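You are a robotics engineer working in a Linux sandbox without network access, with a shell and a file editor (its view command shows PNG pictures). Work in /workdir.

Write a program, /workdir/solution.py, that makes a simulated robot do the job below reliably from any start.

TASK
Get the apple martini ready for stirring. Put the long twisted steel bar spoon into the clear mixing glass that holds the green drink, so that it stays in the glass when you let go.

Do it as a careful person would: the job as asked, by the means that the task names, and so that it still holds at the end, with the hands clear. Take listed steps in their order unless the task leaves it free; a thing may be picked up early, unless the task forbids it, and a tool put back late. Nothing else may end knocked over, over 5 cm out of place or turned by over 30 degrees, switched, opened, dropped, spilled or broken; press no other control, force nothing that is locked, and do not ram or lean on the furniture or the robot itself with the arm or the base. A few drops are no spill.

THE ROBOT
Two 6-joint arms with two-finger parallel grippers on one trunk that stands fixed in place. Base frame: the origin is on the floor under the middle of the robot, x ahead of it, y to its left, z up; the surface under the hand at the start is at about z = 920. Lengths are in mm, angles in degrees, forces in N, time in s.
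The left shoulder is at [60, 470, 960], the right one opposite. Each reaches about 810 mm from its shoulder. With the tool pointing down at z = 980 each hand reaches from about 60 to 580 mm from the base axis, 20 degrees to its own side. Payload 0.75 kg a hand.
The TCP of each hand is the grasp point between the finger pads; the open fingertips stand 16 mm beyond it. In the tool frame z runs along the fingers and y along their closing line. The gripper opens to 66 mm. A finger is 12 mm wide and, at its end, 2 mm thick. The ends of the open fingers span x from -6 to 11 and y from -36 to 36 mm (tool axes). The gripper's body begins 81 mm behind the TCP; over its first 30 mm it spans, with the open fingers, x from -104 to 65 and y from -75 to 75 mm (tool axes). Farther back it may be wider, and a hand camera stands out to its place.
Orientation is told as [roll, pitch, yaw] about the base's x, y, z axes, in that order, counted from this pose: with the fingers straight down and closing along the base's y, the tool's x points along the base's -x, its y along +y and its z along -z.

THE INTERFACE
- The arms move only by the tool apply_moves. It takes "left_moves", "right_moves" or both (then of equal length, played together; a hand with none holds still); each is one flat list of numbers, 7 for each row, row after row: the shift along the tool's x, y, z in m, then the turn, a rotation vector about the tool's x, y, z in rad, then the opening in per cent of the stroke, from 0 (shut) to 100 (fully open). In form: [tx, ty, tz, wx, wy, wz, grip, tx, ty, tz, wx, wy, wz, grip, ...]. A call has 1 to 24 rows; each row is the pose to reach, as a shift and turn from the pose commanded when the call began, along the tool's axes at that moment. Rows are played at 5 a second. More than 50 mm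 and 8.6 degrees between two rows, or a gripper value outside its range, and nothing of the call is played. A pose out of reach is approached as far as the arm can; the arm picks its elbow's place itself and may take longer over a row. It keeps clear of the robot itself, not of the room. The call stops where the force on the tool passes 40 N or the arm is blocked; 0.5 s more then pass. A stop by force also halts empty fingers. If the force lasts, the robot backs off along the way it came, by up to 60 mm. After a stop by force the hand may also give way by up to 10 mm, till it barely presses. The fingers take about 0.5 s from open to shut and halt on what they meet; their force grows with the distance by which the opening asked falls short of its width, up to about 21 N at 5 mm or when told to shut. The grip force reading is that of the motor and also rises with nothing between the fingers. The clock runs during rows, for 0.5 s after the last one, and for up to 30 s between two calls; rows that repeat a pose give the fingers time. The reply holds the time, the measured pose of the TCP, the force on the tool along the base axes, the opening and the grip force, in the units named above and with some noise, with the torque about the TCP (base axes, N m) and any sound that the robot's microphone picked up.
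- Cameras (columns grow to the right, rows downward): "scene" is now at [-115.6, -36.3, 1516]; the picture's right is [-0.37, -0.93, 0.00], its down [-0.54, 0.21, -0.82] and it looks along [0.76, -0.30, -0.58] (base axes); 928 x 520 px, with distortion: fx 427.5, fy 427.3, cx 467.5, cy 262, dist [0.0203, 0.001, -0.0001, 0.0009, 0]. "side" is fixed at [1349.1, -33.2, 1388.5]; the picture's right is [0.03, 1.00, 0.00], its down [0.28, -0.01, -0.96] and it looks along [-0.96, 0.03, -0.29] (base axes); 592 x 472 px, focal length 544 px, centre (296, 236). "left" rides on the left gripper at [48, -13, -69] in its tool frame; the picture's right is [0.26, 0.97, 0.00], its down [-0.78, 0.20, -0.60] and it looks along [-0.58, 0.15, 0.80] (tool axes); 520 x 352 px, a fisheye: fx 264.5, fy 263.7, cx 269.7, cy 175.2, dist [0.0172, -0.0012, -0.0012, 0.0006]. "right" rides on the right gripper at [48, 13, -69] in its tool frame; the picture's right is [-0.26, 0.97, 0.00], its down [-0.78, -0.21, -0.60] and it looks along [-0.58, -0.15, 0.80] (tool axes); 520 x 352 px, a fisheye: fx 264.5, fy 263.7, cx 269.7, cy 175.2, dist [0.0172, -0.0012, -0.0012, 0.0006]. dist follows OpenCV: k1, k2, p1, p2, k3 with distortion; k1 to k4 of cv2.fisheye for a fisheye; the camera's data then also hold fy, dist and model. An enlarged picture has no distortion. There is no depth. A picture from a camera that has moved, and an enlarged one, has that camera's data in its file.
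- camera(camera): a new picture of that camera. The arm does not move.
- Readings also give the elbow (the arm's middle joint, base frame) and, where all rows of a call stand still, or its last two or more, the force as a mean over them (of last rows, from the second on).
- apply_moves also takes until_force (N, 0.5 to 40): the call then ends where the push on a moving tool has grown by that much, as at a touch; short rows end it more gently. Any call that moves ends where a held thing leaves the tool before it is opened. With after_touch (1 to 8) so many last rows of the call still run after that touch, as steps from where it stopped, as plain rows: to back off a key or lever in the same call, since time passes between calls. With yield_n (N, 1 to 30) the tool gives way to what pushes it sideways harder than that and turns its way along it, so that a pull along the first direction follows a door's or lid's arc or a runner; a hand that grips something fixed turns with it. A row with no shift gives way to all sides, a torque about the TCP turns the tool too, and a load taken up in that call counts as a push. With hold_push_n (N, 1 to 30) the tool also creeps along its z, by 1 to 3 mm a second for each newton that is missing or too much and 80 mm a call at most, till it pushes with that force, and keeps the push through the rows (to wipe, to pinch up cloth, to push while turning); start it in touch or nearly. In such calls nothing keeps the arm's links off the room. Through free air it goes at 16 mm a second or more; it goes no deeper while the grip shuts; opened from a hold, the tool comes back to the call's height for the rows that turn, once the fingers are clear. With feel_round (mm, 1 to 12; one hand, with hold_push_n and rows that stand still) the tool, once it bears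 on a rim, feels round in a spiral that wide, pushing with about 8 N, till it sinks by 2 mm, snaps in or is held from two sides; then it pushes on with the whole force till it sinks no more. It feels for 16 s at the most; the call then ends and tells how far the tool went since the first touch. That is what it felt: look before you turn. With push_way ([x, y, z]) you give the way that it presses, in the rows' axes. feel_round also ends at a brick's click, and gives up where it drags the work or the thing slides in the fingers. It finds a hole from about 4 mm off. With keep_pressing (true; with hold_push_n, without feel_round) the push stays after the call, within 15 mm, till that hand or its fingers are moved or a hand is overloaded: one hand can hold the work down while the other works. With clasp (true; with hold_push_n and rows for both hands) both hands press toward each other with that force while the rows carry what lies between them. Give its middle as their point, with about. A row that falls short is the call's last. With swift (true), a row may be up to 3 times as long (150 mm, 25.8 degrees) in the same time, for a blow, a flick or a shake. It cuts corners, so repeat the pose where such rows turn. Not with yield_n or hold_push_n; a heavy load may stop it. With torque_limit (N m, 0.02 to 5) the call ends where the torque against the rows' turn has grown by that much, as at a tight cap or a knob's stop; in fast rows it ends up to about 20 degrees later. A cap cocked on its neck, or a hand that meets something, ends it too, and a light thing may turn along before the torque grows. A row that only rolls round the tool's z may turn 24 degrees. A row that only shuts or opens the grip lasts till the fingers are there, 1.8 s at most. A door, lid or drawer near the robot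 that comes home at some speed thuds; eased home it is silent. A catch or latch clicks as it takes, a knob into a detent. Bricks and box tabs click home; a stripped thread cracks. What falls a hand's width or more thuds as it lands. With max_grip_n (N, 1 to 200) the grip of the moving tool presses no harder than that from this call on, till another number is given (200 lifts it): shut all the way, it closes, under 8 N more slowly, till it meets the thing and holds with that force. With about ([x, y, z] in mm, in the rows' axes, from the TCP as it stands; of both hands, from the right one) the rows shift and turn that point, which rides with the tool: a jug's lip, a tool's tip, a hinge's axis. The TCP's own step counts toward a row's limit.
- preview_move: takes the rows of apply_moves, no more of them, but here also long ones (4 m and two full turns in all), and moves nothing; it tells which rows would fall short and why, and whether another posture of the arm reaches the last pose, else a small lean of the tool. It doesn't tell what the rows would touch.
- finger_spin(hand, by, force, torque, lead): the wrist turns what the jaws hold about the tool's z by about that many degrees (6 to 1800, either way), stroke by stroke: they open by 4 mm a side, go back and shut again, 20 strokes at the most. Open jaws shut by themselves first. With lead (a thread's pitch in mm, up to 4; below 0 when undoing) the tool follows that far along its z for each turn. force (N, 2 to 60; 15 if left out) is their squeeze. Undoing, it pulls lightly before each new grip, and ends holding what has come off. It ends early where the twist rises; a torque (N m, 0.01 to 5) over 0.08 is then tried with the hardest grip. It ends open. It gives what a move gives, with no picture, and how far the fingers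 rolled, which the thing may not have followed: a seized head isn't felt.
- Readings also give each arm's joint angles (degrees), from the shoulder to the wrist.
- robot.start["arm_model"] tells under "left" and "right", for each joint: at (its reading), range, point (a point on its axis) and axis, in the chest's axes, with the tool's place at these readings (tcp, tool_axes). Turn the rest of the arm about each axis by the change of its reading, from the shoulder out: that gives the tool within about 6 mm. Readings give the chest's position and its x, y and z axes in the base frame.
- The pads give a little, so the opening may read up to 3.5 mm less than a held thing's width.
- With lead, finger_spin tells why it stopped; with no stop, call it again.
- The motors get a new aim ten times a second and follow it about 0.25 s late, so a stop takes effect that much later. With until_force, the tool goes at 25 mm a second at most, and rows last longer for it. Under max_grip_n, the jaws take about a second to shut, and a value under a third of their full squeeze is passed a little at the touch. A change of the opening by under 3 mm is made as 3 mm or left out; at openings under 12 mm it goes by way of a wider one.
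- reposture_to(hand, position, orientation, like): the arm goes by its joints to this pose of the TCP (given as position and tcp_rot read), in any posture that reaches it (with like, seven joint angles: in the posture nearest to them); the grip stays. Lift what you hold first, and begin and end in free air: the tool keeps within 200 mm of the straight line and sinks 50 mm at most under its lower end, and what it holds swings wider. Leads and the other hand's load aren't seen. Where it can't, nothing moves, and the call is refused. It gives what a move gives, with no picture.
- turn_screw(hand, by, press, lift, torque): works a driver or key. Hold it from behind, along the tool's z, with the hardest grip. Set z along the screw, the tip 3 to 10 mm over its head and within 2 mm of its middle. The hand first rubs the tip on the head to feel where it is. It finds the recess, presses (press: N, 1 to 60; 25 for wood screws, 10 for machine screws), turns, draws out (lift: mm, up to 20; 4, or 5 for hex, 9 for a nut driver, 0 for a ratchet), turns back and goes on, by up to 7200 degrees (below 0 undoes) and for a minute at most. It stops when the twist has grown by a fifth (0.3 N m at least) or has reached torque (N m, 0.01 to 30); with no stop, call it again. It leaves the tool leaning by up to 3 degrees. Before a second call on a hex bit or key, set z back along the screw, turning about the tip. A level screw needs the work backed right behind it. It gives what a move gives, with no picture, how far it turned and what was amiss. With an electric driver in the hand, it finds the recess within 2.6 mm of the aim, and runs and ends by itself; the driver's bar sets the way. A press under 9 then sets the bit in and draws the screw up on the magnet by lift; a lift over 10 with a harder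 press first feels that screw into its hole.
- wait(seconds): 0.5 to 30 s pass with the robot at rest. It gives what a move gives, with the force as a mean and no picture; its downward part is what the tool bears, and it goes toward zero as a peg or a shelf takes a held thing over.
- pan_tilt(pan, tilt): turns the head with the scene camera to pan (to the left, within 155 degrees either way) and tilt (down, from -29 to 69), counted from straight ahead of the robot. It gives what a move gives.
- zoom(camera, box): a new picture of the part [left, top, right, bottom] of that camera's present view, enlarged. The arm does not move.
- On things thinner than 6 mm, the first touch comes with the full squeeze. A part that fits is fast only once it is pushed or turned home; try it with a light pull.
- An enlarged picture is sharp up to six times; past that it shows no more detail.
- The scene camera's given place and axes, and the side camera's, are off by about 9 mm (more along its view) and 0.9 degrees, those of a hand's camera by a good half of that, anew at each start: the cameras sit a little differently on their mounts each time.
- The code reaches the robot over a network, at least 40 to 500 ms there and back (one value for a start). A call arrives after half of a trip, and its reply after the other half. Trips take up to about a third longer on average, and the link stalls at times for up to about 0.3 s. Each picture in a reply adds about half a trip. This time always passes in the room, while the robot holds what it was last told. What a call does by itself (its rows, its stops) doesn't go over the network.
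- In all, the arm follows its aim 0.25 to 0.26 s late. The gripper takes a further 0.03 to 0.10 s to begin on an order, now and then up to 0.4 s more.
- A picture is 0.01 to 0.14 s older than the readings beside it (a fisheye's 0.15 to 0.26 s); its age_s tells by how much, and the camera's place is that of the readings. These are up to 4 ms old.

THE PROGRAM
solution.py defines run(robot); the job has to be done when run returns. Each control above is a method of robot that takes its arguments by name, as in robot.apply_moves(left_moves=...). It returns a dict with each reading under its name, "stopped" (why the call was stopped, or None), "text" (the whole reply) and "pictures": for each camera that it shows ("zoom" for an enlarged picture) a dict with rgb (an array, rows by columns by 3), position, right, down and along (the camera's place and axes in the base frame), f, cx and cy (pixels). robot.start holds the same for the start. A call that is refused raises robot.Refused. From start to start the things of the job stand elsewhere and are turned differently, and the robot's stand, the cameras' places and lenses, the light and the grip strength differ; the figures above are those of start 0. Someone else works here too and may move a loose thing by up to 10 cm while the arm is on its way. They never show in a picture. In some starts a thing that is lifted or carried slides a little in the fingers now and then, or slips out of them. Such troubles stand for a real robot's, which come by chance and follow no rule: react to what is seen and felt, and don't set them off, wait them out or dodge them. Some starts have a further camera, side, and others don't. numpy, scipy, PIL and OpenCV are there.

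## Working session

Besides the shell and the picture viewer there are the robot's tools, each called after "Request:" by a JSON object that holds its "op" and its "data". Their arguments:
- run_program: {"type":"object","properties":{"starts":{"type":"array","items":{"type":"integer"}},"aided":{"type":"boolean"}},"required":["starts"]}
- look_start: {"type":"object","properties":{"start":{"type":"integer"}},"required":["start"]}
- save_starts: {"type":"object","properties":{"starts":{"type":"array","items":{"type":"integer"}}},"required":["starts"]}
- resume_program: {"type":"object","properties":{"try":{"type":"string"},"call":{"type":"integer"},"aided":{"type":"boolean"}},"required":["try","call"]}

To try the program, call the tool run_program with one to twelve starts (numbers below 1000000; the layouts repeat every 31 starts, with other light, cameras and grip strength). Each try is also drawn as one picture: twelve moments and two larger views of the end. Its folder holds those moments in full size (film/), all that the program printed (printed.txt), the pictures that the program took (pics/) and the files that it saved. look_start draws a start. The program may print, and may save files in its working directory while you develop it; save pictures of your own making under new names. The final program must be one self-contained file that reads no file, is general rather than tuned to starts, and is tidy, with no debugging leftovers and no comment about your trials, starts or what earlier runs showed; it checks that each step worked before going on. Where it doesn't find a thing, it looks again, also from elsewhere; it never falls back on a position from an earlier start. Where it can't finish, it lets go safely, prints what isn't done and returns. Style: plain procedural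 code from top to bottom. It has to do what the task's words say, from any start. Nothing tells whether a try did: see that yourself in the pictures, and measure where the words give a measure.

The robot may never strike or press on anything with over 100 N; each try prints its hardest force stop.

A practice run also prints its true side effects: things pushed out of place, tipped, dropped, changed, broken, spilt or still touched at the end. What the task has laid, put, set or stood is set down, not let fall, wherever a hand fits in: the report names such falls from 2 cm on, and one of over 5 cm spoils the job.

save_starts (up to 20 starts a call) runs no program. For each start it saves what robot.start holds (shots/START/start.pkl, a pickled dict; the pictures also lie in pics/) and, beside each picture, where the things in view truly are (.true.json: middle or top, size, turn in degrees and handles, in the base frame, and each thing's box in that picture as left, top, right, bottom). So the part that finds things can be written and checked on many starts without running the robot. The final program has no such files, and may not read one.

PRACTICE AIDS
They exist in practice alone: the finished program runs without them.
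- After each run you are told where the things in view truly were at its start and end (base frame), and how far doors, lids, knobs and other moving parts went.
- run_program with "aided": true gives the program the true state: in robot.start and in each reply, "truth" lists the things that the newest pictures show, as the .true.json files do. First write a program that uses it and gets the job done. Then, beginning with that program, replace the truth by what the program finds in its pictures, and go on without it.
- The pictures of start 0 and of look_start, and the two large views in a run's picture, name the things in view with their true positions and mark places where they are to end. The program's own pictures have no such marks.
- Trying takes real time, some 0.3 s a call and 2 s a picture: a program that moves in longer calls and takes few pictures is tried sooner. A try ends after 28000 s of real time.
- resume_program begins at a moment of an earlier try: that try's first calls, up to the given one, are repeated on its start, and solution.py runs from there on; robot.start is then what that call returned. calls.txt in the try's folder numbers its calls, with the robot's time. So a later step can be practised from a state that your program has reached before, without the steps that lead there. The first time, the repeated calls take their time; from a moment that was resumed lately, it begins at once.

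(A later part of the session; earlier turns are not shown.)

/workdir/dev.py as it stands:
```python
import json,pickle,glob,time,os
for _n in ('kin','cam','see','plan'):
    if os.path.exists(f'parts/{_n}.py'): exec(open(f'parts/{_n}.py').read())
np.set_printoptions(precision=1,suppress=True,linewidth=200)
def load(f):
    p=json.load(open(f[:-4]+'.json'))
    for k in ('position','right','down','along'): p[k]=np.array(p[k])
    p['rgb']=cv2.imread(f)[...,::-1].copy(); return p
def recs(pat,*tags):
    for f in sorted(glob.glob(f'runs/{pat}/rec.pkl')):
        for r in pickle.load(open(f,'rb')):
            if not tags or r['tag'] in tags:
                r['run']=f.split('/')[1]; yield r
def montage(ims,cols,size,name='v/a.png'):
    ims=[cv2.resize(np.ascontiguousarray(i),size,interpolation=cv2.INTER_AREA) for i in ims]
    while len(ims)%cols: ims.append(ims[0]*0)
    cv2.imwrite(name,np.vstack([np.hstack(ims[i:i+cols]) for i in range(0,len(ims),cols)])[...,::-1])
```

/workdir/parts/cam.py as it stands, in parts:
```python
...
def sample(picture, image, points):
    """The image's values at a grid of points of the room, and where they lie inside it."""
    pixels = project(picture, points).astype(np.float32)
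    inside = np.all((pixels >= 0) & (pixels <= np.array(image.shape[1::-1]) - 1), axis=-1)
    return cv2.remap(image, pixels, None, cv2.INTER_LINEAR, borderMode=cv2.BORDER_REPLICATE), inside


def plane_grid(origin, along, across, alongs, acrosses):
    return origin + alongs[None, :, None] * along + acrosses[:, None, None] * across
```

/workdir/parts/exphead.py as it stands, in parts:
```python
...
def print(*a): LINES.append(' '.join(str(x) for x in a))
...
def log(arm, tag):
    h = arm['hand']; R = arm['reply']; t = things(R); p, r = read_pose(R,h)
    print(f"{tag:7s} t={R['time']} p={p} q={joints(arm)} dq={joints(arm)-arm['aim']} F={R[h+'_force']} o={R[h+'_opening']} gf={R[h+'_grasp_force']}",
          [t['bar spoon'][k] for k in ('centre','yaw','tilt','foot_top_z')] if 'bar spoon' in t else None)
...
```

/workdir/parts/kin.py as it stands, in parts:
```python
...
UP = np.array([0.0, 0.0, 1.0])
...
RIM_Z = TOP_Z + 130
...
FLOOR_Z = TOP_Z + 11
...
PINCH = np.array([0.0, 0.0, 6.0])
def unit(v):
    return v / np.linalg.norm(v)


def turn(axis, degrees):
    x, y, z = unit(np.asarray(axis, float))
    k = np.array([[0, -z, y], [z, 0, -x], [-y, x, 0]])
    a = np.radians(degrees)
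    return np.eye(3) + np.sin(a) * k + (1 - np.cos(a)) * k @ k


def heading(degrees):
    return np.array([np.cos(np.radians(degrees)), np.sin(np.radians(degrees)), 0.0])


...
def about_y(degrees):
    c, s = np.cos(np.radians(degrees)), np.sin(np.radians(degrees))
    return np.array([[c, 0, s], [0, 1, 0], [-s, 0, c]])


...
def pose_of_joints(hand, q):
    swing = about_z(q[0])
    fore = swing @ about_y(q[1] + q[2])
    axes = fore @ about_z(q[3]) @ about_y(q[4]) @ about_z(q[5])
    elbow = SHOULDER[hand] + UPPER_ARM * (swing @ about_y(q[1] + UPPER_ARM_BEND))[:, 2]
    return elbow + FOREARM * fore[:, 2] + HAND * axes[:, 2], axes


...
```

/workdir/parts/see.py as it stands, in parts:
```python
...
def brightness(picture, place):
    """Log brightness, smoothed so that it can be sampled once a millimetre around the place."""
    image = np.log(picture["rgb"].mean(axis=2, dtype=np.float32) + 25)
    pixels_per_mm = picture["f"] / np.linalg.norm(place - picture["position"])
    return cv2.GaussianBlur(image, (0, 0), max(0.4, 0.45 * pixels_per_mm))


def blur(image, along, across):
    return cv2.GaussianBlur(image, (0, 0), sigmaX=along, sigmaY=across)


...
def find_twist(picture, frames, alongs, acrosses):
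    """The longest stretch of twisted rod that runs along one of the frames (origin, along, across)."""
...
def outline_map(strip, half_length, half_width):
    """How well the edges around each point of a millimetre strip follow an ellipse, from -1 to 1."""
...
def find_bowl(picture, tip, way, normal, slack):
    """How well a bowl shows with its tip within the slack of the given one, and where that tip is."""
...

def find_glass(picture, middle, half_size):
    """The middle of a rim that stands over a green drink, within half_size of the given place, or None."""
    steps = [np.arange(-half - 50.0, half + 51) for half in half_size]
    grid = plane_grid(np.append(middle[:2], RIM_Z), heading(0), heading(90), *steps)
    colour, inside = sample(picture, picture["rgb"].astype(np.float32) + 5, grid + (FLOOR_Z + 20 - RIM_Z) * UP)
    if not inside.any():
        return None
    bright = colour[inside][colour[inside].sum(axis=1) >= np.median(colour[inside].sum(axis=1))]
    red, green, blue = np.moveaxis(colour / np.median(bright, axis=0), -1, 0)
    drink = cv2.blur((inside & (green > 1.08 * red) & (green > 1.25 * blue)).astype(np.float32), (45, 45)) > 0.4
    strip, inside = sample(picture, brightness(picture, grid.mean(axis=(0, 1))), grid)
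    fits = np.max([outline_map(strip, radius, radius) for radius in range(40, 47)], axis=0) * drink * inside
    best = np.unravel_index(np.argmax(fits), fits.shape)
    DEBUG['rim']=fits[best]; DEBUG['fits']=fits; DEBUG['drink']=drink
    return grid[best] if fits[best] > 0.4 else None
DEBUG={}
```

View /workdir/v/a.png

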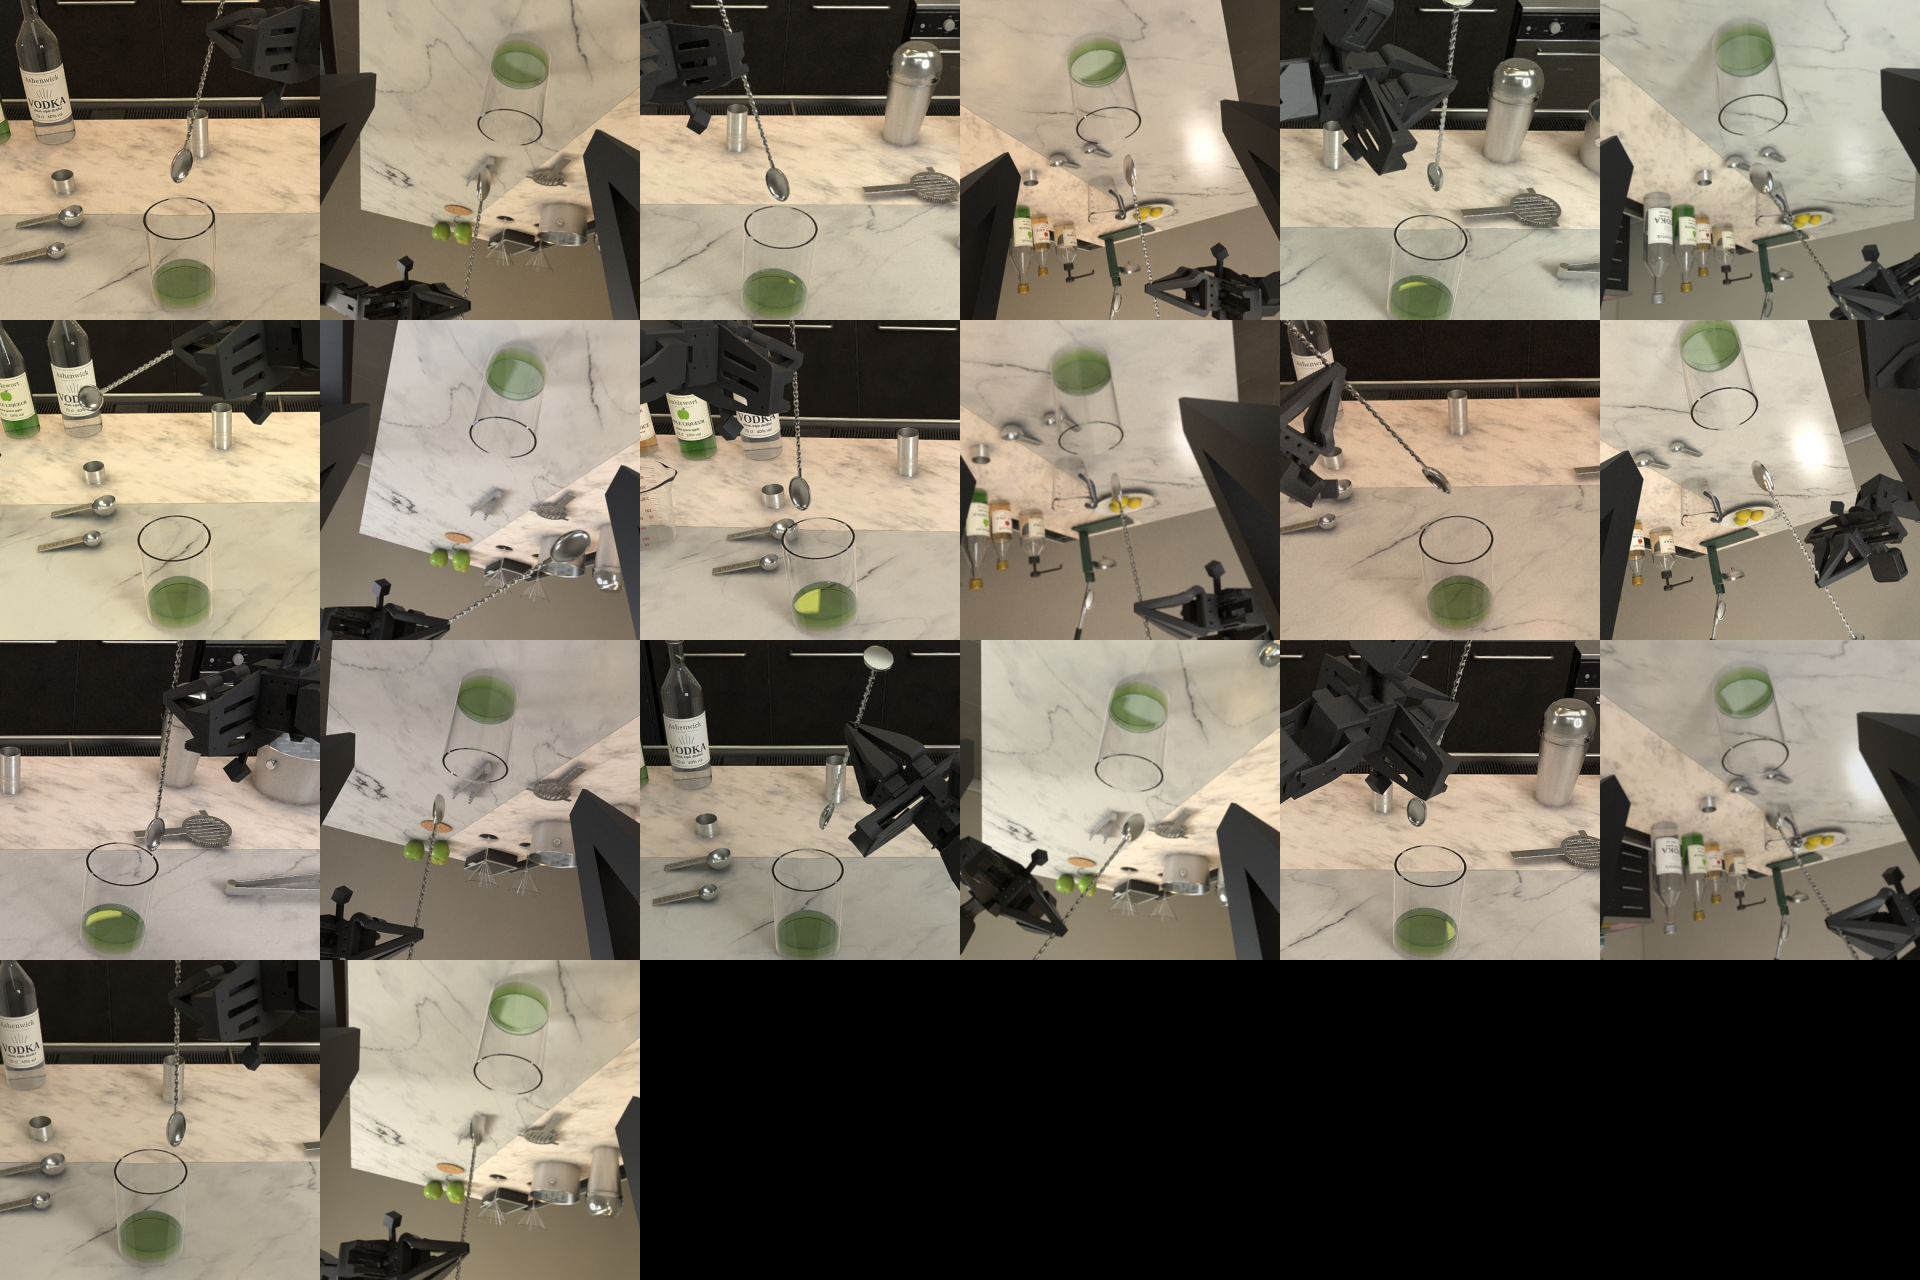

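```bash
cd /workdir; cat > /tmp/m.py <<'E'
exec(open('dev.py').read())
ims=[]
for r in recs('00[56]*','hover_obs','obs'):
    pic=r['pic']; g=np.array(r['truth']['mixing glass']['centre'])
    st=np.arange(-150,151.)
    grid=plane_grid(np.append(g[:2],951),heading(0),heading(90),st,st)
    colour,inside=sample(pic,pic['rgb'].astype(np.float32)+5,grid)
    bright = colour[inside][colour[inside].sum(axis=1) >= np.median(colour[inside].sum(axis=1))]
    red, green, blue = np.moveaxis(np.log(colour / np.median(bright, axis=0)), -1, 0)
    m=cv2.blur((green-np.maximum(red,blue))*inside,(45,45)); b=np.unravel_index(m.argmax(),m.shape)
    print(r['run'],r['tag'],(grid[b]-g)[:2],f"{m[b]:.2f} g-r {cv2.blur(green-red,(45,45))[b]:.2f} g-b {cv2.blur(green-blue,(45,45))[b]:.2f}")
    if r['tag']=='hover_obs': ims.append(np.clip(colour,0,255).astype(np.uint8))
montage(ims,5,(300,300))
E
python3 /tmp/m.py
```

```text
005_start0 obs [-16. -12.] 0.14 g-r 0.14 g-b 0.20
005_start0 hover_obs [-17. -12.] 0.13 g-r 0.13 g-b 0.19
005_start3 obs [14. -6.] 0.09 g-r 0.09 g-b 0.28
005_start3 hover_obs [ 22. -17.] 0.15 g-r 0.15 g-b 0.26
005_start5 obs [-4. 24.] 0.09 g-r 0.09 g-b 0.25
005_start5 hover_obs [-6. 25.] 0.14 g-r 0.15 g-b 0.24
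006_start1 obs [-28.  -6.] 0.13 g-r 0.13 g-b 0.24
006_start1 hover_obs [-30.  -7.] 0.13 g-r 0.13 g-b 0.23
006_start11 obs [-19.  16.] 0.08 g-r 0.08 g-b 0.35
006_start11 hover_obs [-16.  19.] 0.18 g-r 0.18 g-b 0.35
006_start12 obs [ -1. -70.] 0.12 g-r 0.12 g-b 0.32
006_start12 hover_obs [ -2. -68.] 0.16 g-r 0.16 g-b 0.29
006_start13 obs [-34. -16.] 0.18 g-r 0.18 g-b 0.37
006_start13 hover_obs [-34. -15.] 0.18 g-r 0.18 g-b 0.37
006_start17 obs [-14. -39.] 0.15 g-r 0.16 g-b 0.28
006_start17 hover_obs [-12. -41.] 0.16 g-r 0.16 g-b 0.28
006_start18 obs [-30.  56.] 0.14 g-r 0.14 g-b 0.32
006_start18 hover_obs [-30.  54.] 0.15 g-r 0.15 g-b 0.30
006_start2 obs [-3. 11.] 0.16 g-r 0.16 g-b 0.29
006_start2 hover_obs [-2. 13.] 0.16 g-r 0.16 g-b 0.28
006_start22 obs [-25.  12.] 0.11 g-r 0.11 g-b 0.19
006_start22 hover_obs [-27.  10.] 0.13 g-r 0.14 g-b 0.19
006_start27 obs [-6. 12.] 0.09 g-r 0.09 g-b 0.25
006_start27 hover_obs [-5. 28.] 0.14 g-r 0.14 g-b 0.22
006_start4 obs [ -7. -13.] 0.15 g-r 0.15 g-b 0.28
006_start4 hover_obs [ -9. -15.] 0.15 g-r 0.15 g-b 0.28
006_start6 obs [  4. -23.] 0.16 g-r 0.16 g-b 0.35
006_start6 hover_obs [  2. -22.] 0.17 g-r 0.17 g-b 0.34
006_start8 obs [ -6. -12.] 0.16 g-r 0.16 g-b 0.34
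006_start8 hover_obs [ -7. -12.] 0.16 g-r 0.16 g-b 0.34
```

View /workdir/v/a.png

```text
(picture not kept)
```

```bash
cd /workdir; python3 - <<'E'
s=open('parts/see.py').read()
i=s.index('def find_glass')
s=s[:i]+'''def find_glass(picture, middle, half_size):
    """The best rim over a green drink near the place: how well it shows, its middle and the drink's."""
    steps = [np.arange(-half - 50.0, half + 51) for half in half_size]
    rims = plane_grid(np.append(middle[:2], RIM_Z), heading(0), heading(90), *steps)
    drinks = rims + (FLOOR_Z + 20 - RIM_Z) * UP
    colour, inside = sample(picture, picture["rgb"].astype(np.float32) + 5, drinks)
    light = colour.sum(axis=2)
    red, green, blue = np.moveaxis(colour / np.median(colour[light >= np.median(light)], axis=0), -1, 0)
    share = blur((inside & (green > 1.05 * red) & (green > 1.12 * blue)).astype(np.float32), 20, 20)
    strip, inside = sample(picture, brightness(picture, rims.mean(axis=(0, 1))), rims)
    fits = np.max([outline_map(strip, radius, radius) for radius in range(39, 48)], axis=0) * (share > 0.35) * inside
    best = np.unravel_index(np.argmax(fits), fits.shape)
    share *= np.linalg.norm(rims - rims[best], axis=2) < 45
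    return fits[best], rims[best], drinks[np.unravel_index(np.argmax(share), share.shape)]


def turned(picture, rotation):
    return {**picture, **{name: rotation @ picture[name] for name in ("right", "down", "along")}}


def camera_error(picture, seen, wanted):
    """The turn of the camera that brings the first seen point onto the wanted one, and the second close."""
    rays = [[unit(point - picture["position"]) for point in points] for points in (wanted, seen)]
    return Rotation.align_vectors(*rays, weights=[100, 1])[0].as_matrix()
'''
open('parts/see.py','w').write(s)
E
cat > /tmp/m.py <<'E'
exec(open('dev.py').read())
for r in recs('00[56]*','hover_obs','hover_scene','entry_obs','entry_scene','in_obs','in_scene'):
    pic=r['pic']; g=np.array(r['truth']['mixing glass']['centre']); g[2]=RIM_Z
    fit,rim,drink=find_glass(pic,g,(100,100))
    pic=turned(pic,camera_error(pic,[rim,drink],[g,g-99*UP]))
    fit2,rim2,drink2=find_glass(pic,g,(30,30))
    pic=turned(pic,camera_error(pic,[rim2,drink2],[g,g-99*UP]))
    place,axes=pose_of_joints(r['hand'],r['q']); pinch=place+axes@PINCH
    a0=np.degrees(np.arctan2(r['w'][0],r['w'][2]))
    frames=[]
    for a in np.arange(a0-75,a0+31,5):
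        way=axes@about_y(a)[:,2]; across=unit(np.cross(pinch-pic['position'],way))
        for d in (-8,-4,0,4,8):
            R=turn(np.cross(way,across),d); frames.append((pinch,R@way,R@across))
    t0=time.time()
    tw=find_twist(pic,frames,np.arange(-110,190.),np.arange(-45,46.))
    a,b=tw['ends']
    sp=r['truth'].get('bar spoon'); e=''
    if sp:
        w=heading(sp['yaw'])*np.cos(np.radians(sp['tilt']))-UP*np.sin(np.radians(sp['tilt'])); tip=np.array(sp['centre'])+137*w
        n=unit(np.cross(a-pic['position'],b-pic['position']))
        bs,bt=find_bowl(pic,a+unit(b-a)*((pinch+axes@(r['T']-PINCH)-a)@unit(b-a)),unit(b-a),tw['normal'],25)
        m=unit(np.cross(n,bt-pic['position']))
        e=f"err tip {n@(tip-a):.1f} top {n@(tip-180*w-a):.1f} bowl {bs:.2f} {m@(tip-bt):.1f} z={sp['centre'][2]}"
    print(r['run'],f"{r['tag']:12s} rim {fit:.2f} {fit2:.2f}",(rim2-g)[:2],f"score {tw['score']:.0f} from {(a-pinch)@unit(b-a):.0f} to {(b-pinch)@unit(b-a):.0f}",e,f"{time.time()-t0:.1f}s")
E
python3 /tmp/m.py
```

```text
005_start0 hover_scene  rim 0.78 0.77 [ 1. -1.] score 31 from 41 to 117 err tip 246.0 top 162.2 bowl 0.71 -196.8 z=932.0 0.3s
005_start0 hover_obs    rim 0.83 0.81 [0. 0.] score 5 from 163 to 187 err tip 168.4 top 44.3 bowl 0.32 37.3 z=932.0 0.3s
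005_start0 entry_scene  rim 0.55 0.51 [5. 4.] score 38 from -37 to 39 err tip 246.1 top 162.6 bowl 0.72 -194.0 z=932.0 0.3s
005_start0 entry_obs    rim 0.83 0.81 [ 0. -1.] score 6 from 115 to 150 err tip 120.2 top -17.5 bowl 0.42 -58.8 z=932.0 0.3s
005_start0 in_scene     rim 0.31 0.33 [ 0. -1.] score 6 from 64 to 93 err tip 166.9 top 214.7 bowl 0.06 47.0 z=932.0 0.3s
005_start0 in_obs       rim 0.80 0.81 [4. 2.] score 6 from 171 to 191 err tip 11.8 top -160.4 bowl 0.63 -27.1 z=932.0 0.2s
005_start3 hover_scene  rim 0.93 0.93 [0. 0.] score 27 from 10 to 115 err tip -48.7 top 10.3 bowl 0.79 -18.4 z=1246.0 0.3s
005_start3 hover_obs    rim 0.80 0.80 [-1.  0.] score 34 from 5 to 112 err tip 4.1 top 9.6 bowl 0.58 -2.9 z=1246.0 0.3s
005_start3 entry_scene  rim 0.88 0.87 [0. 0.] score 28 from 7 to 117 err tip -41.2 top 8.0 bowl 0.78 -16.4 z=1207.0 0.3s
005_start3 entry_obs    rim 0.81 0.80 [0. 1.] score 18 from 11 to 106 err tip 5.3 top 8.1 bowl 0.63 -17.7 z=1208.0 0.3s
005_start3 in_scene     rim 0.90 0.90 [-1.  0.] score 46 from -71 to 116 err tip -14.0 top 0.6 bowl 0.67 -9.0 z=1102.0 0.3s
005_start3 in_obs       rim 0.78 0.79 [ 0. -3.] score 37 from 15 to 101 err tip 7.3 top 0.3 bowl 0.48 -11.0 z=1102.0 0.3s
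005_start5 hover_scene  rim 0.91 0.91 [0. 0.] score 15 from 78 to 132 err tip 56.9 top -12.6 bowl 0.80 -22.8 z=1226.0 0.3s
005_start5 hover_obs    rim 0.78 0.62 [-4.  0.] score 33 from 19 to 122 err tip -6.0 top -23.4 bowl 0.65 -24.2 z=1226.0 0.3s
005_start5 entry_scene  rim 0.80 0.80 [-2.  3.] score 34 from 45 to 129 err tip 50.0 top -13.6 bowl 0.75 -20.9 z=1188.0 0.3s
005_start5 entry_obs    rim 0.73 0.57 [-4.  0.] score 12 from 66 to 129 err tip -5.3 top -15.1 bowl 0.61 -22.2 z=1188.0 0.3s
005_start5 in_scene     rim 0.91 0.91 [ 0. -1.] score 17 from 44 to 107 err tip 22.4 top -7.0 bowl 0.69 -12.6 z=1084.0 0.3s
005_start5 in_obs       rim 0.76 0.76 [0. 0.] score 40 from -55 to 119 err tip -9.0 top 1.8 bowl 0.47 -13.2 z=1084.0 0.3s
006_start1 hover_scene  rim 0.97 0.97 [ 2. -1.] score 29 from -87 to -27 err tip 7.3 top -0.2 bowl 0.73 54.7 z=1239.0 0.3s
006_start1 hover_obs    rim 0.85 0.85 [2. 1.] score 26 from -1 to 100 err tip 76.8 top -34.2 bowl 0.59 -30.3 z=1239.0 0.3s
006_start1 entry_scene  rim 0.97 0.97 [ 3. -1.] score 30 from -94 to -26 err tip 0.0 top 1.8 bowl 0.70 53.9 z=1204.0 0.3s
006_start1 entry_obs    rim 0.81 0.81 [2. 1.] score 23 from -49 to 109 err tip 76.2 top -31.3 bowl 0.52 -28.1 z=1204.0 0.3s
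006_start1 in_scene     rim 0.39 0.38 [1. 0.] score 25 from -95 to -30 err tip -26.3 top 6.4 bowl 0.60 30.2 z=1096.0 0.3s
006_start1 in_obs       rim 0.85 0.84 [2. 1.] score 33 from -90 to -19 err tip 53.8 top -18.7 bowl 0.33 -24.9 z=1096.0 0.3s
006_start11 hover_scene  rim 0.96 0.96 [0. 0.] score 11 from 134 to 166 err tip -247.2 top -252.9 bowl 0.77 -115.4 z=932.0 0.3s
006_start11 hover_obs    rim 0.79 0.76 [-1.  3.] score 3 from 147 to 163 err tip 216.3 top 175.2 bowl 0.23 81.2 z=932.0 0.3s
006_start11 entry_scene  rim 0.96 0.96 [0. 0.] score 12 from 95 to 131 err tip -246.9 top -252.7 bowl 0.74 -141.3 z=932.0 0.3s
006_start11 entry_obs    rim 0.80 0.78 [0. 3.] score 5 from 175 to 192 err tip 116.7 top 45.0 bowl 0.11 48.9 z=932.0 0.3s
006_start11 in_scene     rim 0.76 0.77 [0. 1.] score 6 from 69 to 105 err tip -152.5 top -254.3 bowl 0.39 -145.9 z=932.0 0.3s
006_start11 in_obs       rim 0.81 0.78 [-1.  3.] score 5 from -31 to -4 err tip 102.0 top 30.9 bowl 0.44 -105.5 z=932.0 0.3s
006_start12 hover_scene  rim 0.96 0.96 [0. 0.] score 43 from 24 to 133 err tip 113.8 top -36.3 bowl 0.71 -71.8 z=1247.0 0.3s
006_start12 hover_obs    rim 0.76 0.84 [0. 1.] score 51 from -82 to 92 err tip 40.5 top -32.0 bowl 0.67 -68.4 z=1247.0 0.3s
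006_start12 entry_scene  rim 0.85 0.86 [ 1. -5.] score 48 from 26 to 132 err tip 92.7 top -33.6 bowl 0.63 -47.6 z=1188.0 0.3s
006_start12 entry_obs    rim 0.71 0.79 [ 0. -3.] score 50 from -78 to 129 err tip 30.9 top -24.8 bowl 0.59 -59.3 z=1188.0 0.3s
006_start12 in_scene     rim 0.93 0.93 [-1.  2.] score 56 from -93 to 116 err tip 59.1 top -14.4 bowl 0.68 -31.7 z=1086.0 0.3s
006_start12 in_obs       rim 0.72 0.81 [ 0. -3.] score 51 from 17 to 110 err tip 10.1 top -8.7 bowl 0.42 -32.6 z=1086.0 0.3s
006_start13 hover_scene  rim 0.94 0.94 [0. 0.] score 26 from 28 to 133 err tip -1.3 top -2.7 bowl 0.52 0.8 z=1229.0 0.3s
006_start13 hover_obs    rim 0.81 0.81 [0. 0.] score 52 from 20 to 128 err tip -2.9 top 1.9 bowl 0.68 -2.3 z=1229.0 0.3s
006_start13 entry_scene  rim 0.81 0.82 [0. 0.] score 26 from 37 to 132 err tip -1.1 top 0.2 bowl 0.70 -1.0 z=1196.0 0.3s
006_start13 entry_obs    rim 0.79 0.78 [0. 0.] score 35 from 22 to 135 err tip -2.0 top 1.7 bowl 0.47 -0.6 z=1196.0 0.3s
006_start13 in_scene     rim 0.91 0.91 [-2.  2.] score 18 from -65 to -9 err tip 6.4 top -5.8 bowl 0.69 -2.1 z=1085.0 0.3s
006_start13 in_obs       rim 0.75 0.77 [ 0. -3.] score 19 from 26 to 126 err tip -5.0 top -0.2 bowl 0.48 0.1 z=1085.0 0.3s
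006_start17 hover_scene  rim 0.94 0.94 [0. 0.] score 37 from 41 to 119 err tip -130.2 top 46.7 bowl 0.73 -93.4 z=1212.0 0.3s
006_start17 hover_obs    rim 0.79 0.66 [0. 0.] score 47 from -26 to 141 err tip -85.7 top 58.9 bowl 0.71 -54.2 z=1212.0 0.3s
006_start17 entry_scene  rim 0.76 0.76 [0. 0.] score 38 from -1 to 85 err tip -160.3 top 14.7 bowl 0.73 -85.9 z=1175.0 0.3s
006_start17 entry_obs    rim 0.72 0.61 [-3.  2.] score 24 from 47 to 138 err tip -85.8 top 46.0 bowl 0.61 -43.0 z=1176.0 0.3s
006_start17 in_scene     rim 0.75 0.73 [1. 0.] score 23 from -89 to -32 err tip 2.8 top 3.1 bowl 0.64 31.6 z=1073.0 0.3s
006_start17 in_obs       rim 0.78 0.79 [ 3. -1.] score 10 from -66 to -11 err tip -56.8 top 16.8 bowl 0.42 -2.8 z=1073.0 0.2s
006_start18 hover_scene  rim 0.96 0.96 [1. 0.] score 3 from -2 to 18 err tip -199.1 top -229.4 bowl 0.57 231.0 z=932.0 0.3s
006_start18 hover_obs    rim 0.72 0.81 [1. 1.] score 2 from 177 to 191 err tip 2.7 top 162.4 bowl 0.12 142.2 z=932.0 0.3s
006_start18 entry_scene  rim 0.96 0.96 [1. 0.] score 6 from 156 to 183 err tip -378.3 top -341.7 bowl 0.33 -47.7 z=932.0 0.3s
006_start18 entry_obs    rim 0.74 0.82 [1. 1.] score 6 from 170 to 189 err tip 73.6 top 194.4 bowl 0.21 208.9 z=932.0 0.2s
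006_start18 in_scene     rim 0.96 0.96 [1. 0.] score 27 from -62 to 3 err tip -312.8 top -236.6 bowl 0.70 -156.9 z=932.0 0.3s
006_start18 in_obs       rim 0.73 0.82 [ 1. -4.] score 7 from 107 to 137 err tip -30.7 top -3.5 bowl 0.43 109.0 z=932.0 0.3s
006_start2 hover_scene  rim 0.96 0.96 [1. 0.] score 69 from 14 to 132 err tip -111.8 top 36.5 bowl 0.62 36.8 z=1264.0 0.3s
006_start2 hover_obs    rim 0.81 0.79 [0. 0.] score 46 from -17 to 78 err tip -96.1 top 47.1 bowl 0.29 45.6 z=1264.0 0.3s
006_start2 entry_scene  rim 0.97 0.97 [0. 0.] score 28 from 6 to 109 err tip -108.7 top 35.2 bowl 0.68 23.2 z=1220.0 0.3s
006_start2 entry_obs    rim 0.81 0.79 [-2.  1.] score 36 from -6 to 110 err tip -96.1 top 37.2 bowl 0.36 26.9 z=1220.0 0.3s
006_start2 in_scene     rim 0.97 0.96 [0. 0.] score 33 from 12 to 124 err tip -91.9 top 29.1 bowl 0.45 44.0 z=1098.0 0.3s
006_start2 in_obs       rim 0.82 0.81 [0. 0.] score 67 from 3 to 114 err tip -84.3 top 23.3 bowl 0.36 71.8 z=1098.0 0.2s
006_start22 hover_scene  rim 0.94 0.94 [ 0. -1.] score 18 from -62 to -12 err tip -31.9 top 14.2 bowl 0.73 33.3 z=1233.0 0.3s
006_start22 hover_obs    rim 0.77 0.62 [-1. -2.] score 29 from 2 to 60 err tip 53.2 top -45.8 bowl 0.50 9.9 z=1233.0 0.3s
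006_start22 entry_scene  rim 0.93 0.93 [ 0. -1.] score 31 from 100 to 189 err tip 126.9 top -40.8 bowl 0.66 -21.7 z=1199.0 0.3s
006_start22 entry_obs    rim 0.80 0.64 [-1. -2.] score 12 from -50 to -14 err tip 46.1 top -35.1 bowl 0.41 8.9 z=1199.0 0.3s
006_start22 in_scene     rim 0.41 0.40 [-1.  0.] score 24 from -72 to -18 err tip -44.5 top 15.5 bowl 0.66 6.7 z=1086.0 0.3s
006_start22 in_obs       rim 0.80 0.80 [0. 0.] score 19 from -68 to -8 err tip 25.1 top -5.1 bowl 0.40 31.7 z=1086.0 0.3s
006_start27 hover_scene  rim 0.95 0.95 [ 0. -1.] score 28 from 17 to 115 err tip -2.7 top -6.5 bowl 0.79 -0.2 z=1238.0 0.3s
006_start27 hover_obs    rim 0.80 0.78 [-1. -2.] score 30 from 19 to 126 err tip 6.7 top 23.5 bowl 0.54 -6.3 z=1238.0 0.3s
006_start27 entry_scene  rim 0.82 0.82 [-1.  0.] score 26 from 26 to 118 err tip -2.2 top -0.8 bowl 0.72 0.7 z=1202.0 0.3s
006_start27 entry_obs    rim 0.77 0.74 [-1. -2.] score 21 from 51 to 119 err tip 0.0 top 21.7 bowl 0.67 -1.9 z=1202.0 0.3s
006_start27 in_scene     rim 0.93 0.93 [1. 2.] score 13 from 78 to 118 err tip -1.3 top 3.1 bowl 0.73 -3.8 z=1092.0 0.3s
006_start27 in_obs       rim 0.80 0.78 [-2.  0.] score 21 from -76 to 98 err tip -12.8 top 7.9 bowl 0.63 1.2 z=1092.0 0.3s
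006_start4 hover_scene  rim 0.97 0.97 [1. 1.] score 11 from 33 to 63 err tip 361.9 top 280.2 bowl 0.74 -202.2 z=932.0 0.3s
006_start4 hover_obs    rim 0.85 0.85 [2. 1.] score 3 from -50 to -30 err tip 304.7 top 154.2 bowl 0.33 -38.1 z=932.0 0.3s
006_start4 entry_scene  rim 0.97 0.98 [0. 0.] score 21 from -18 to 42 err tip 340.0 top 257.3 bowl 0.70 -244.3 z=932.0 0.3s
006_start4 entry_obs    rim 0.84 0.84 [2. 1.] score 4 from 175 to 191 err tip 291.8 top 116.7 bowl 0.27 -39.4 z=932.0 0.3s
006_start4 in_scene     rim 0.98 0.98 [0. 0.] score 4 from 99 to 121 err tip 314.7 top 268.1 bowl 0.51 73.8 z=932.0 0.3s
006_start4 in_obs       rim 0.86 0.85 [2. 1.] score 3 from 8 to 20 err tip 136.3 top -1.3 bowl 0.29 70.0 z=932.0 0.3s
006_start6 hover_scene  rim 0.91 0.92 [1. 0.] score 34 from 21 to 123 err tip -8.9 top -0.0 bowl 0.83 5.5 z=1238.0 0.3s
006_start6 hover_obs    rim 0.69 0.69 [0. 0.] score 46 from 23 to 104 err tip 10.3 top -0.3 bowl 0.51 1.8 z=1238.0 0.3s
006_start6 entry_scene  rim 0.77 0.77 [ 1. -1.] score 27 from 44 to 125 err tip -7.5 top 3.4 bowl 0.84 1.5 z=1203.0 0.3s
006_start6 entry_obs    rim 0.68 0.68 [0. 0.] score 16 from 23 to 63 err tip 11.1 top -3.7 bowl 0.51 23.2 z=1203.0 0.3s
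006_start6 in_scene     rim 0.80 0.80 [ 1. -1.] score 16 from 63 to 113 err tip -0.2 top 2.4 bowl 0.73 -0.2 z=1091.0 0.3s
006_start6 in_obs       rim 0.71 0.70 [0. 0.] score 21 from -76 to -7 err tip -2.4 top 0.4 bowl 0.47 1.5 z=1091.0 0.3s
006_start8 hover_scene  rim 0.30 0.28 [6. 0.] score 3 from -77 to -60 err tip 160.3 top 110.7 bowl 0.04 -15.7 z=932.0 0.3s
006_start8 hover_obs    rim 0.75 0.75 [1. 0.] score 5 from 79 to 102 err tip 15.2 top 4.1 bowl 0.57 97.1 z=932.0 0.3s
006_start8 entry_scene  rim 0.94 0.94 [0. 0.] score 2 from 182 to 190 err tip -245.6 top -73.2 bowl 0.13 157.4 z=932.0 0.3s
006_start8 entry_obs    rim 0.74 0.74 [1. 0.] score 3 from 176 to 191 err tip 57.7 top 79.0 bowl 0.27 254.0 z=932.0 0.2s
006_start8 in_scene     rim 0.94 0.94 [0. 0.] score 7 from 161 to 191 err tip 296.0 top 276.3 bowl 0.75 144.3 z=932.0 0.3s
006_start8 in_obs       rim 0.75 0.75 [ 0. -2.] score 3 from 79 to 91 err tip 143.8 top 183.9 bowl 0.09 180.9 z=932.0 0.3s
```

```bash
cd /workdir; cat > /tmp/m.py <<'E'
exec(open('dev.py').read())
def held_angle(picture, place, axes):
    pinch=place+axes@PINCH
    image=brightness(picture,pinch)
    image=cv2.GaussianBlur(np.log(picture["rgb"].mean(axis=2, dtype=np.float32) + 25),(0,0),1.0)
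    out=[]
    alongs=np.arange(12,110,0.48); acrosses=np.arange(-14,14.1,0.5)
    for angle in range(10,131,3):
        best=(-1,)
        for skew in (-9,-6,-3,0,3,6,9):
            way=axes@about_y(angle)[:,2]+np.radians(skew)*axes[:,1]
            strip,inside=sample(picture,image,plane_grid(pinch,way,axes[:,1],alongs,acrosses))
            n=inside[len(acrosses)//2].sum()
            if n<45: continue
            sw=(strip-blur(strip,10,0.01))[:,:n]; sw=sw/np.sqrt(blur(sw*sw,10,2)+0.03**2)
            c=(sw[:,20:]*sw[:,:-20]).mean(axis=1); c=np.convolve(c,np.ones(8)/8,'same')
            if c.max()>best[0]: best=(c.max(),skew,acrosses[c.argmax()],strip[:,:n])
        out.append((best[0],angle)+best[1:])
    return out
ims=[]
for r in recs('00[56]*','held'):
    sp=r['truth'].get('bar spoon')
    place,axes=pose_of_joints(r['hand'],r['q'])
    out=held_angle(r['pic'],place,axes); b=max(out,key=lambda o:o[0])
    sec=max([o for o in out if abs(o[1]-b[1])>14],key=lambda o:o[0])
    t=''
    if sp and sp['centre'][2]>935:
        c=axes.T@(np.array(sp['centre'])-place)-PINCH
        w=axes.T@(heading(sp['yaw'])*np.cos(np.radians(sp['tilt']))-UP*np.sin(np.radians(sp['tilt'])))
        t=f"centre {c} a_c {np.degrees(np.arctan2(c[0],c[2])):.0f}"
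        im=np.zeros((57,205)); im[:,:b[4].shape[1]]=np.exp(b[4])-25; ims.append(cv2.cvtColor(im.clip(0,255).astype(np.uint8),cv2.COLOR_GRAY2RGB))
    print(r['run'],f"{b[0]:.2f} a={b[1]} skew {b[2]} y {b[3]} | {sec[0]:.2f} a={sec[1]}",t)
montage(ims,4,(410,114))
E
python3 /tmp/m.py; grep -ho "'angle': [0-9]*" runs/00[56]*/log.txt | tr '\n' ' '
```

```text
005_start0 0.13 a=121 skew 3 y -14.0 | 0.11 a=43 
005_start0 0.10 a=112 skew 0 y -4.5 | 0.07 a=97 
005_start3 0.84 a=79 skew 0 y -2.5 | 0.39 a=94 centre [43.2  4.   3.8] a_c 85
005_start3 0.82 a=76 skew 0 y -0.5 | 0.44 a=91 centre [29.6  5.1  0.5] a_c 89
005_start5 0.87 a=79 skew 0 y 4.0 | 0.41 a=94 centre [42.5  0.3  4. ] a_c 85
005_start5 0.93 a=79 skew -3 y 4.5 | 0.43 a=94 centre [42.3  4.1  6.5] a_c 81
006_start1 0.97 a=76 skew 0 y -0.5 | 0.42 a=91 centre [44.6  4.   1.6] a_c 88
006_start1 0.68 a=67 skew 0 y -0.5 | 0.29 a=112 centre [26.9  4.6  4.7] a_c 80
006_start11 0.13 a=37 skew -9 y -12.0 | 0.12 a=109 
006_start11 0.08 a=124 skew -9 y 12.5 | 0.08 a=37 
006_start12 0.51 a=109 skew -3 y 2.0 | 0.33 a=94 centre [43.2 -1.1 -7.4] a_c 100
006_start12 0.58 a=103 skew 0 y 0.5 | 0.44 a=88 centre [40.5 -4.3 -8.5] a_c 102
006_start13 0.89 a=79 skew 0 y -1.0 | 0.37 a=94 centre [42.8 -0.1  7.5] a_c 80
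006_start13 0.73 a=79 skew 0 y 1.0 | 0.44 a=94 centre [47.6  3.2  8.5] a_c 80
006_start17 0.54 a=100 skew 0 y 3.5 | 0.38 a=115 centre [44.  -7.6 -6.2] a_c 98
006_start17 0.54 a=100 skew 0 y 3.5 | 0.34 a=115 centre [ 66.3 -25.1  -7. ] a_c 96
006_start18 0.26 a=31 skew -9 y 3.5 | 0.18 a=79 
006_start18 0.13 a=106 skew -6 y -12.0 | 0.12 a=124 
006_start2 0.36 a=88 skew 0 y -2.0 | 0.21 a=43 centre [44.4  5.6  3.8] a_c 85
006_start2 0.35 a=28 skew 0 y -2.0 | 0.20 a=130 centre [10.8  4.7 38.3] a_c 16
006_start22 0.66 a=94 skew -3 y 1.0 | 0.41 a=46 centre [43.   3.9  8. ] a_c 79
006_start22 0.65 a=88 skew -3 y 0.0 | 0.39 a=103 centre [35.8 -7.9  7.1] a_c 79
006_start27 0.92 a=85 skew 0 y 2.5 | 0.52 a=100 centre [42.9  0.4  4.1] a_c 85
006_start27 0.57 a=82 skew 0 y 2.0 | 0.33 a=97 centre [ 39.1 -10.6   6.7] a_c 80
006_start4 0.07 a=130 skew -9 y 10.0 | 0.06 a=67 
006_start4 0.10 a=121 skew 6 y 12.5 | 0.01 a=55 
006_start6 0.92 a=88 skew 0 y -0.5 | 0.41 a=103 centre [43.5  1.5  8.7] a_c 79
006_start6 0.79 a=82 skew 0 y -1.0 | 0.56 a=97 centre [ 38.3 -14.6   8.2] a_c 78
006_start8 0.88 a=76 skew -3 y 0.5 | 0.40 a=91 centre [37.9  4.1 27.7] a_c 54
006_start8 0.13 a=85 skew 0 y 11.5 | 0.11 a=106 
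'angle': 80 'angle': 80 'angle': 90 'angle': 80 'angle': 100 'angle': 90 'angle': 80 'angle': 80 'angle': 80 'angle': 80 'angle': 80 'angle': 80 
```

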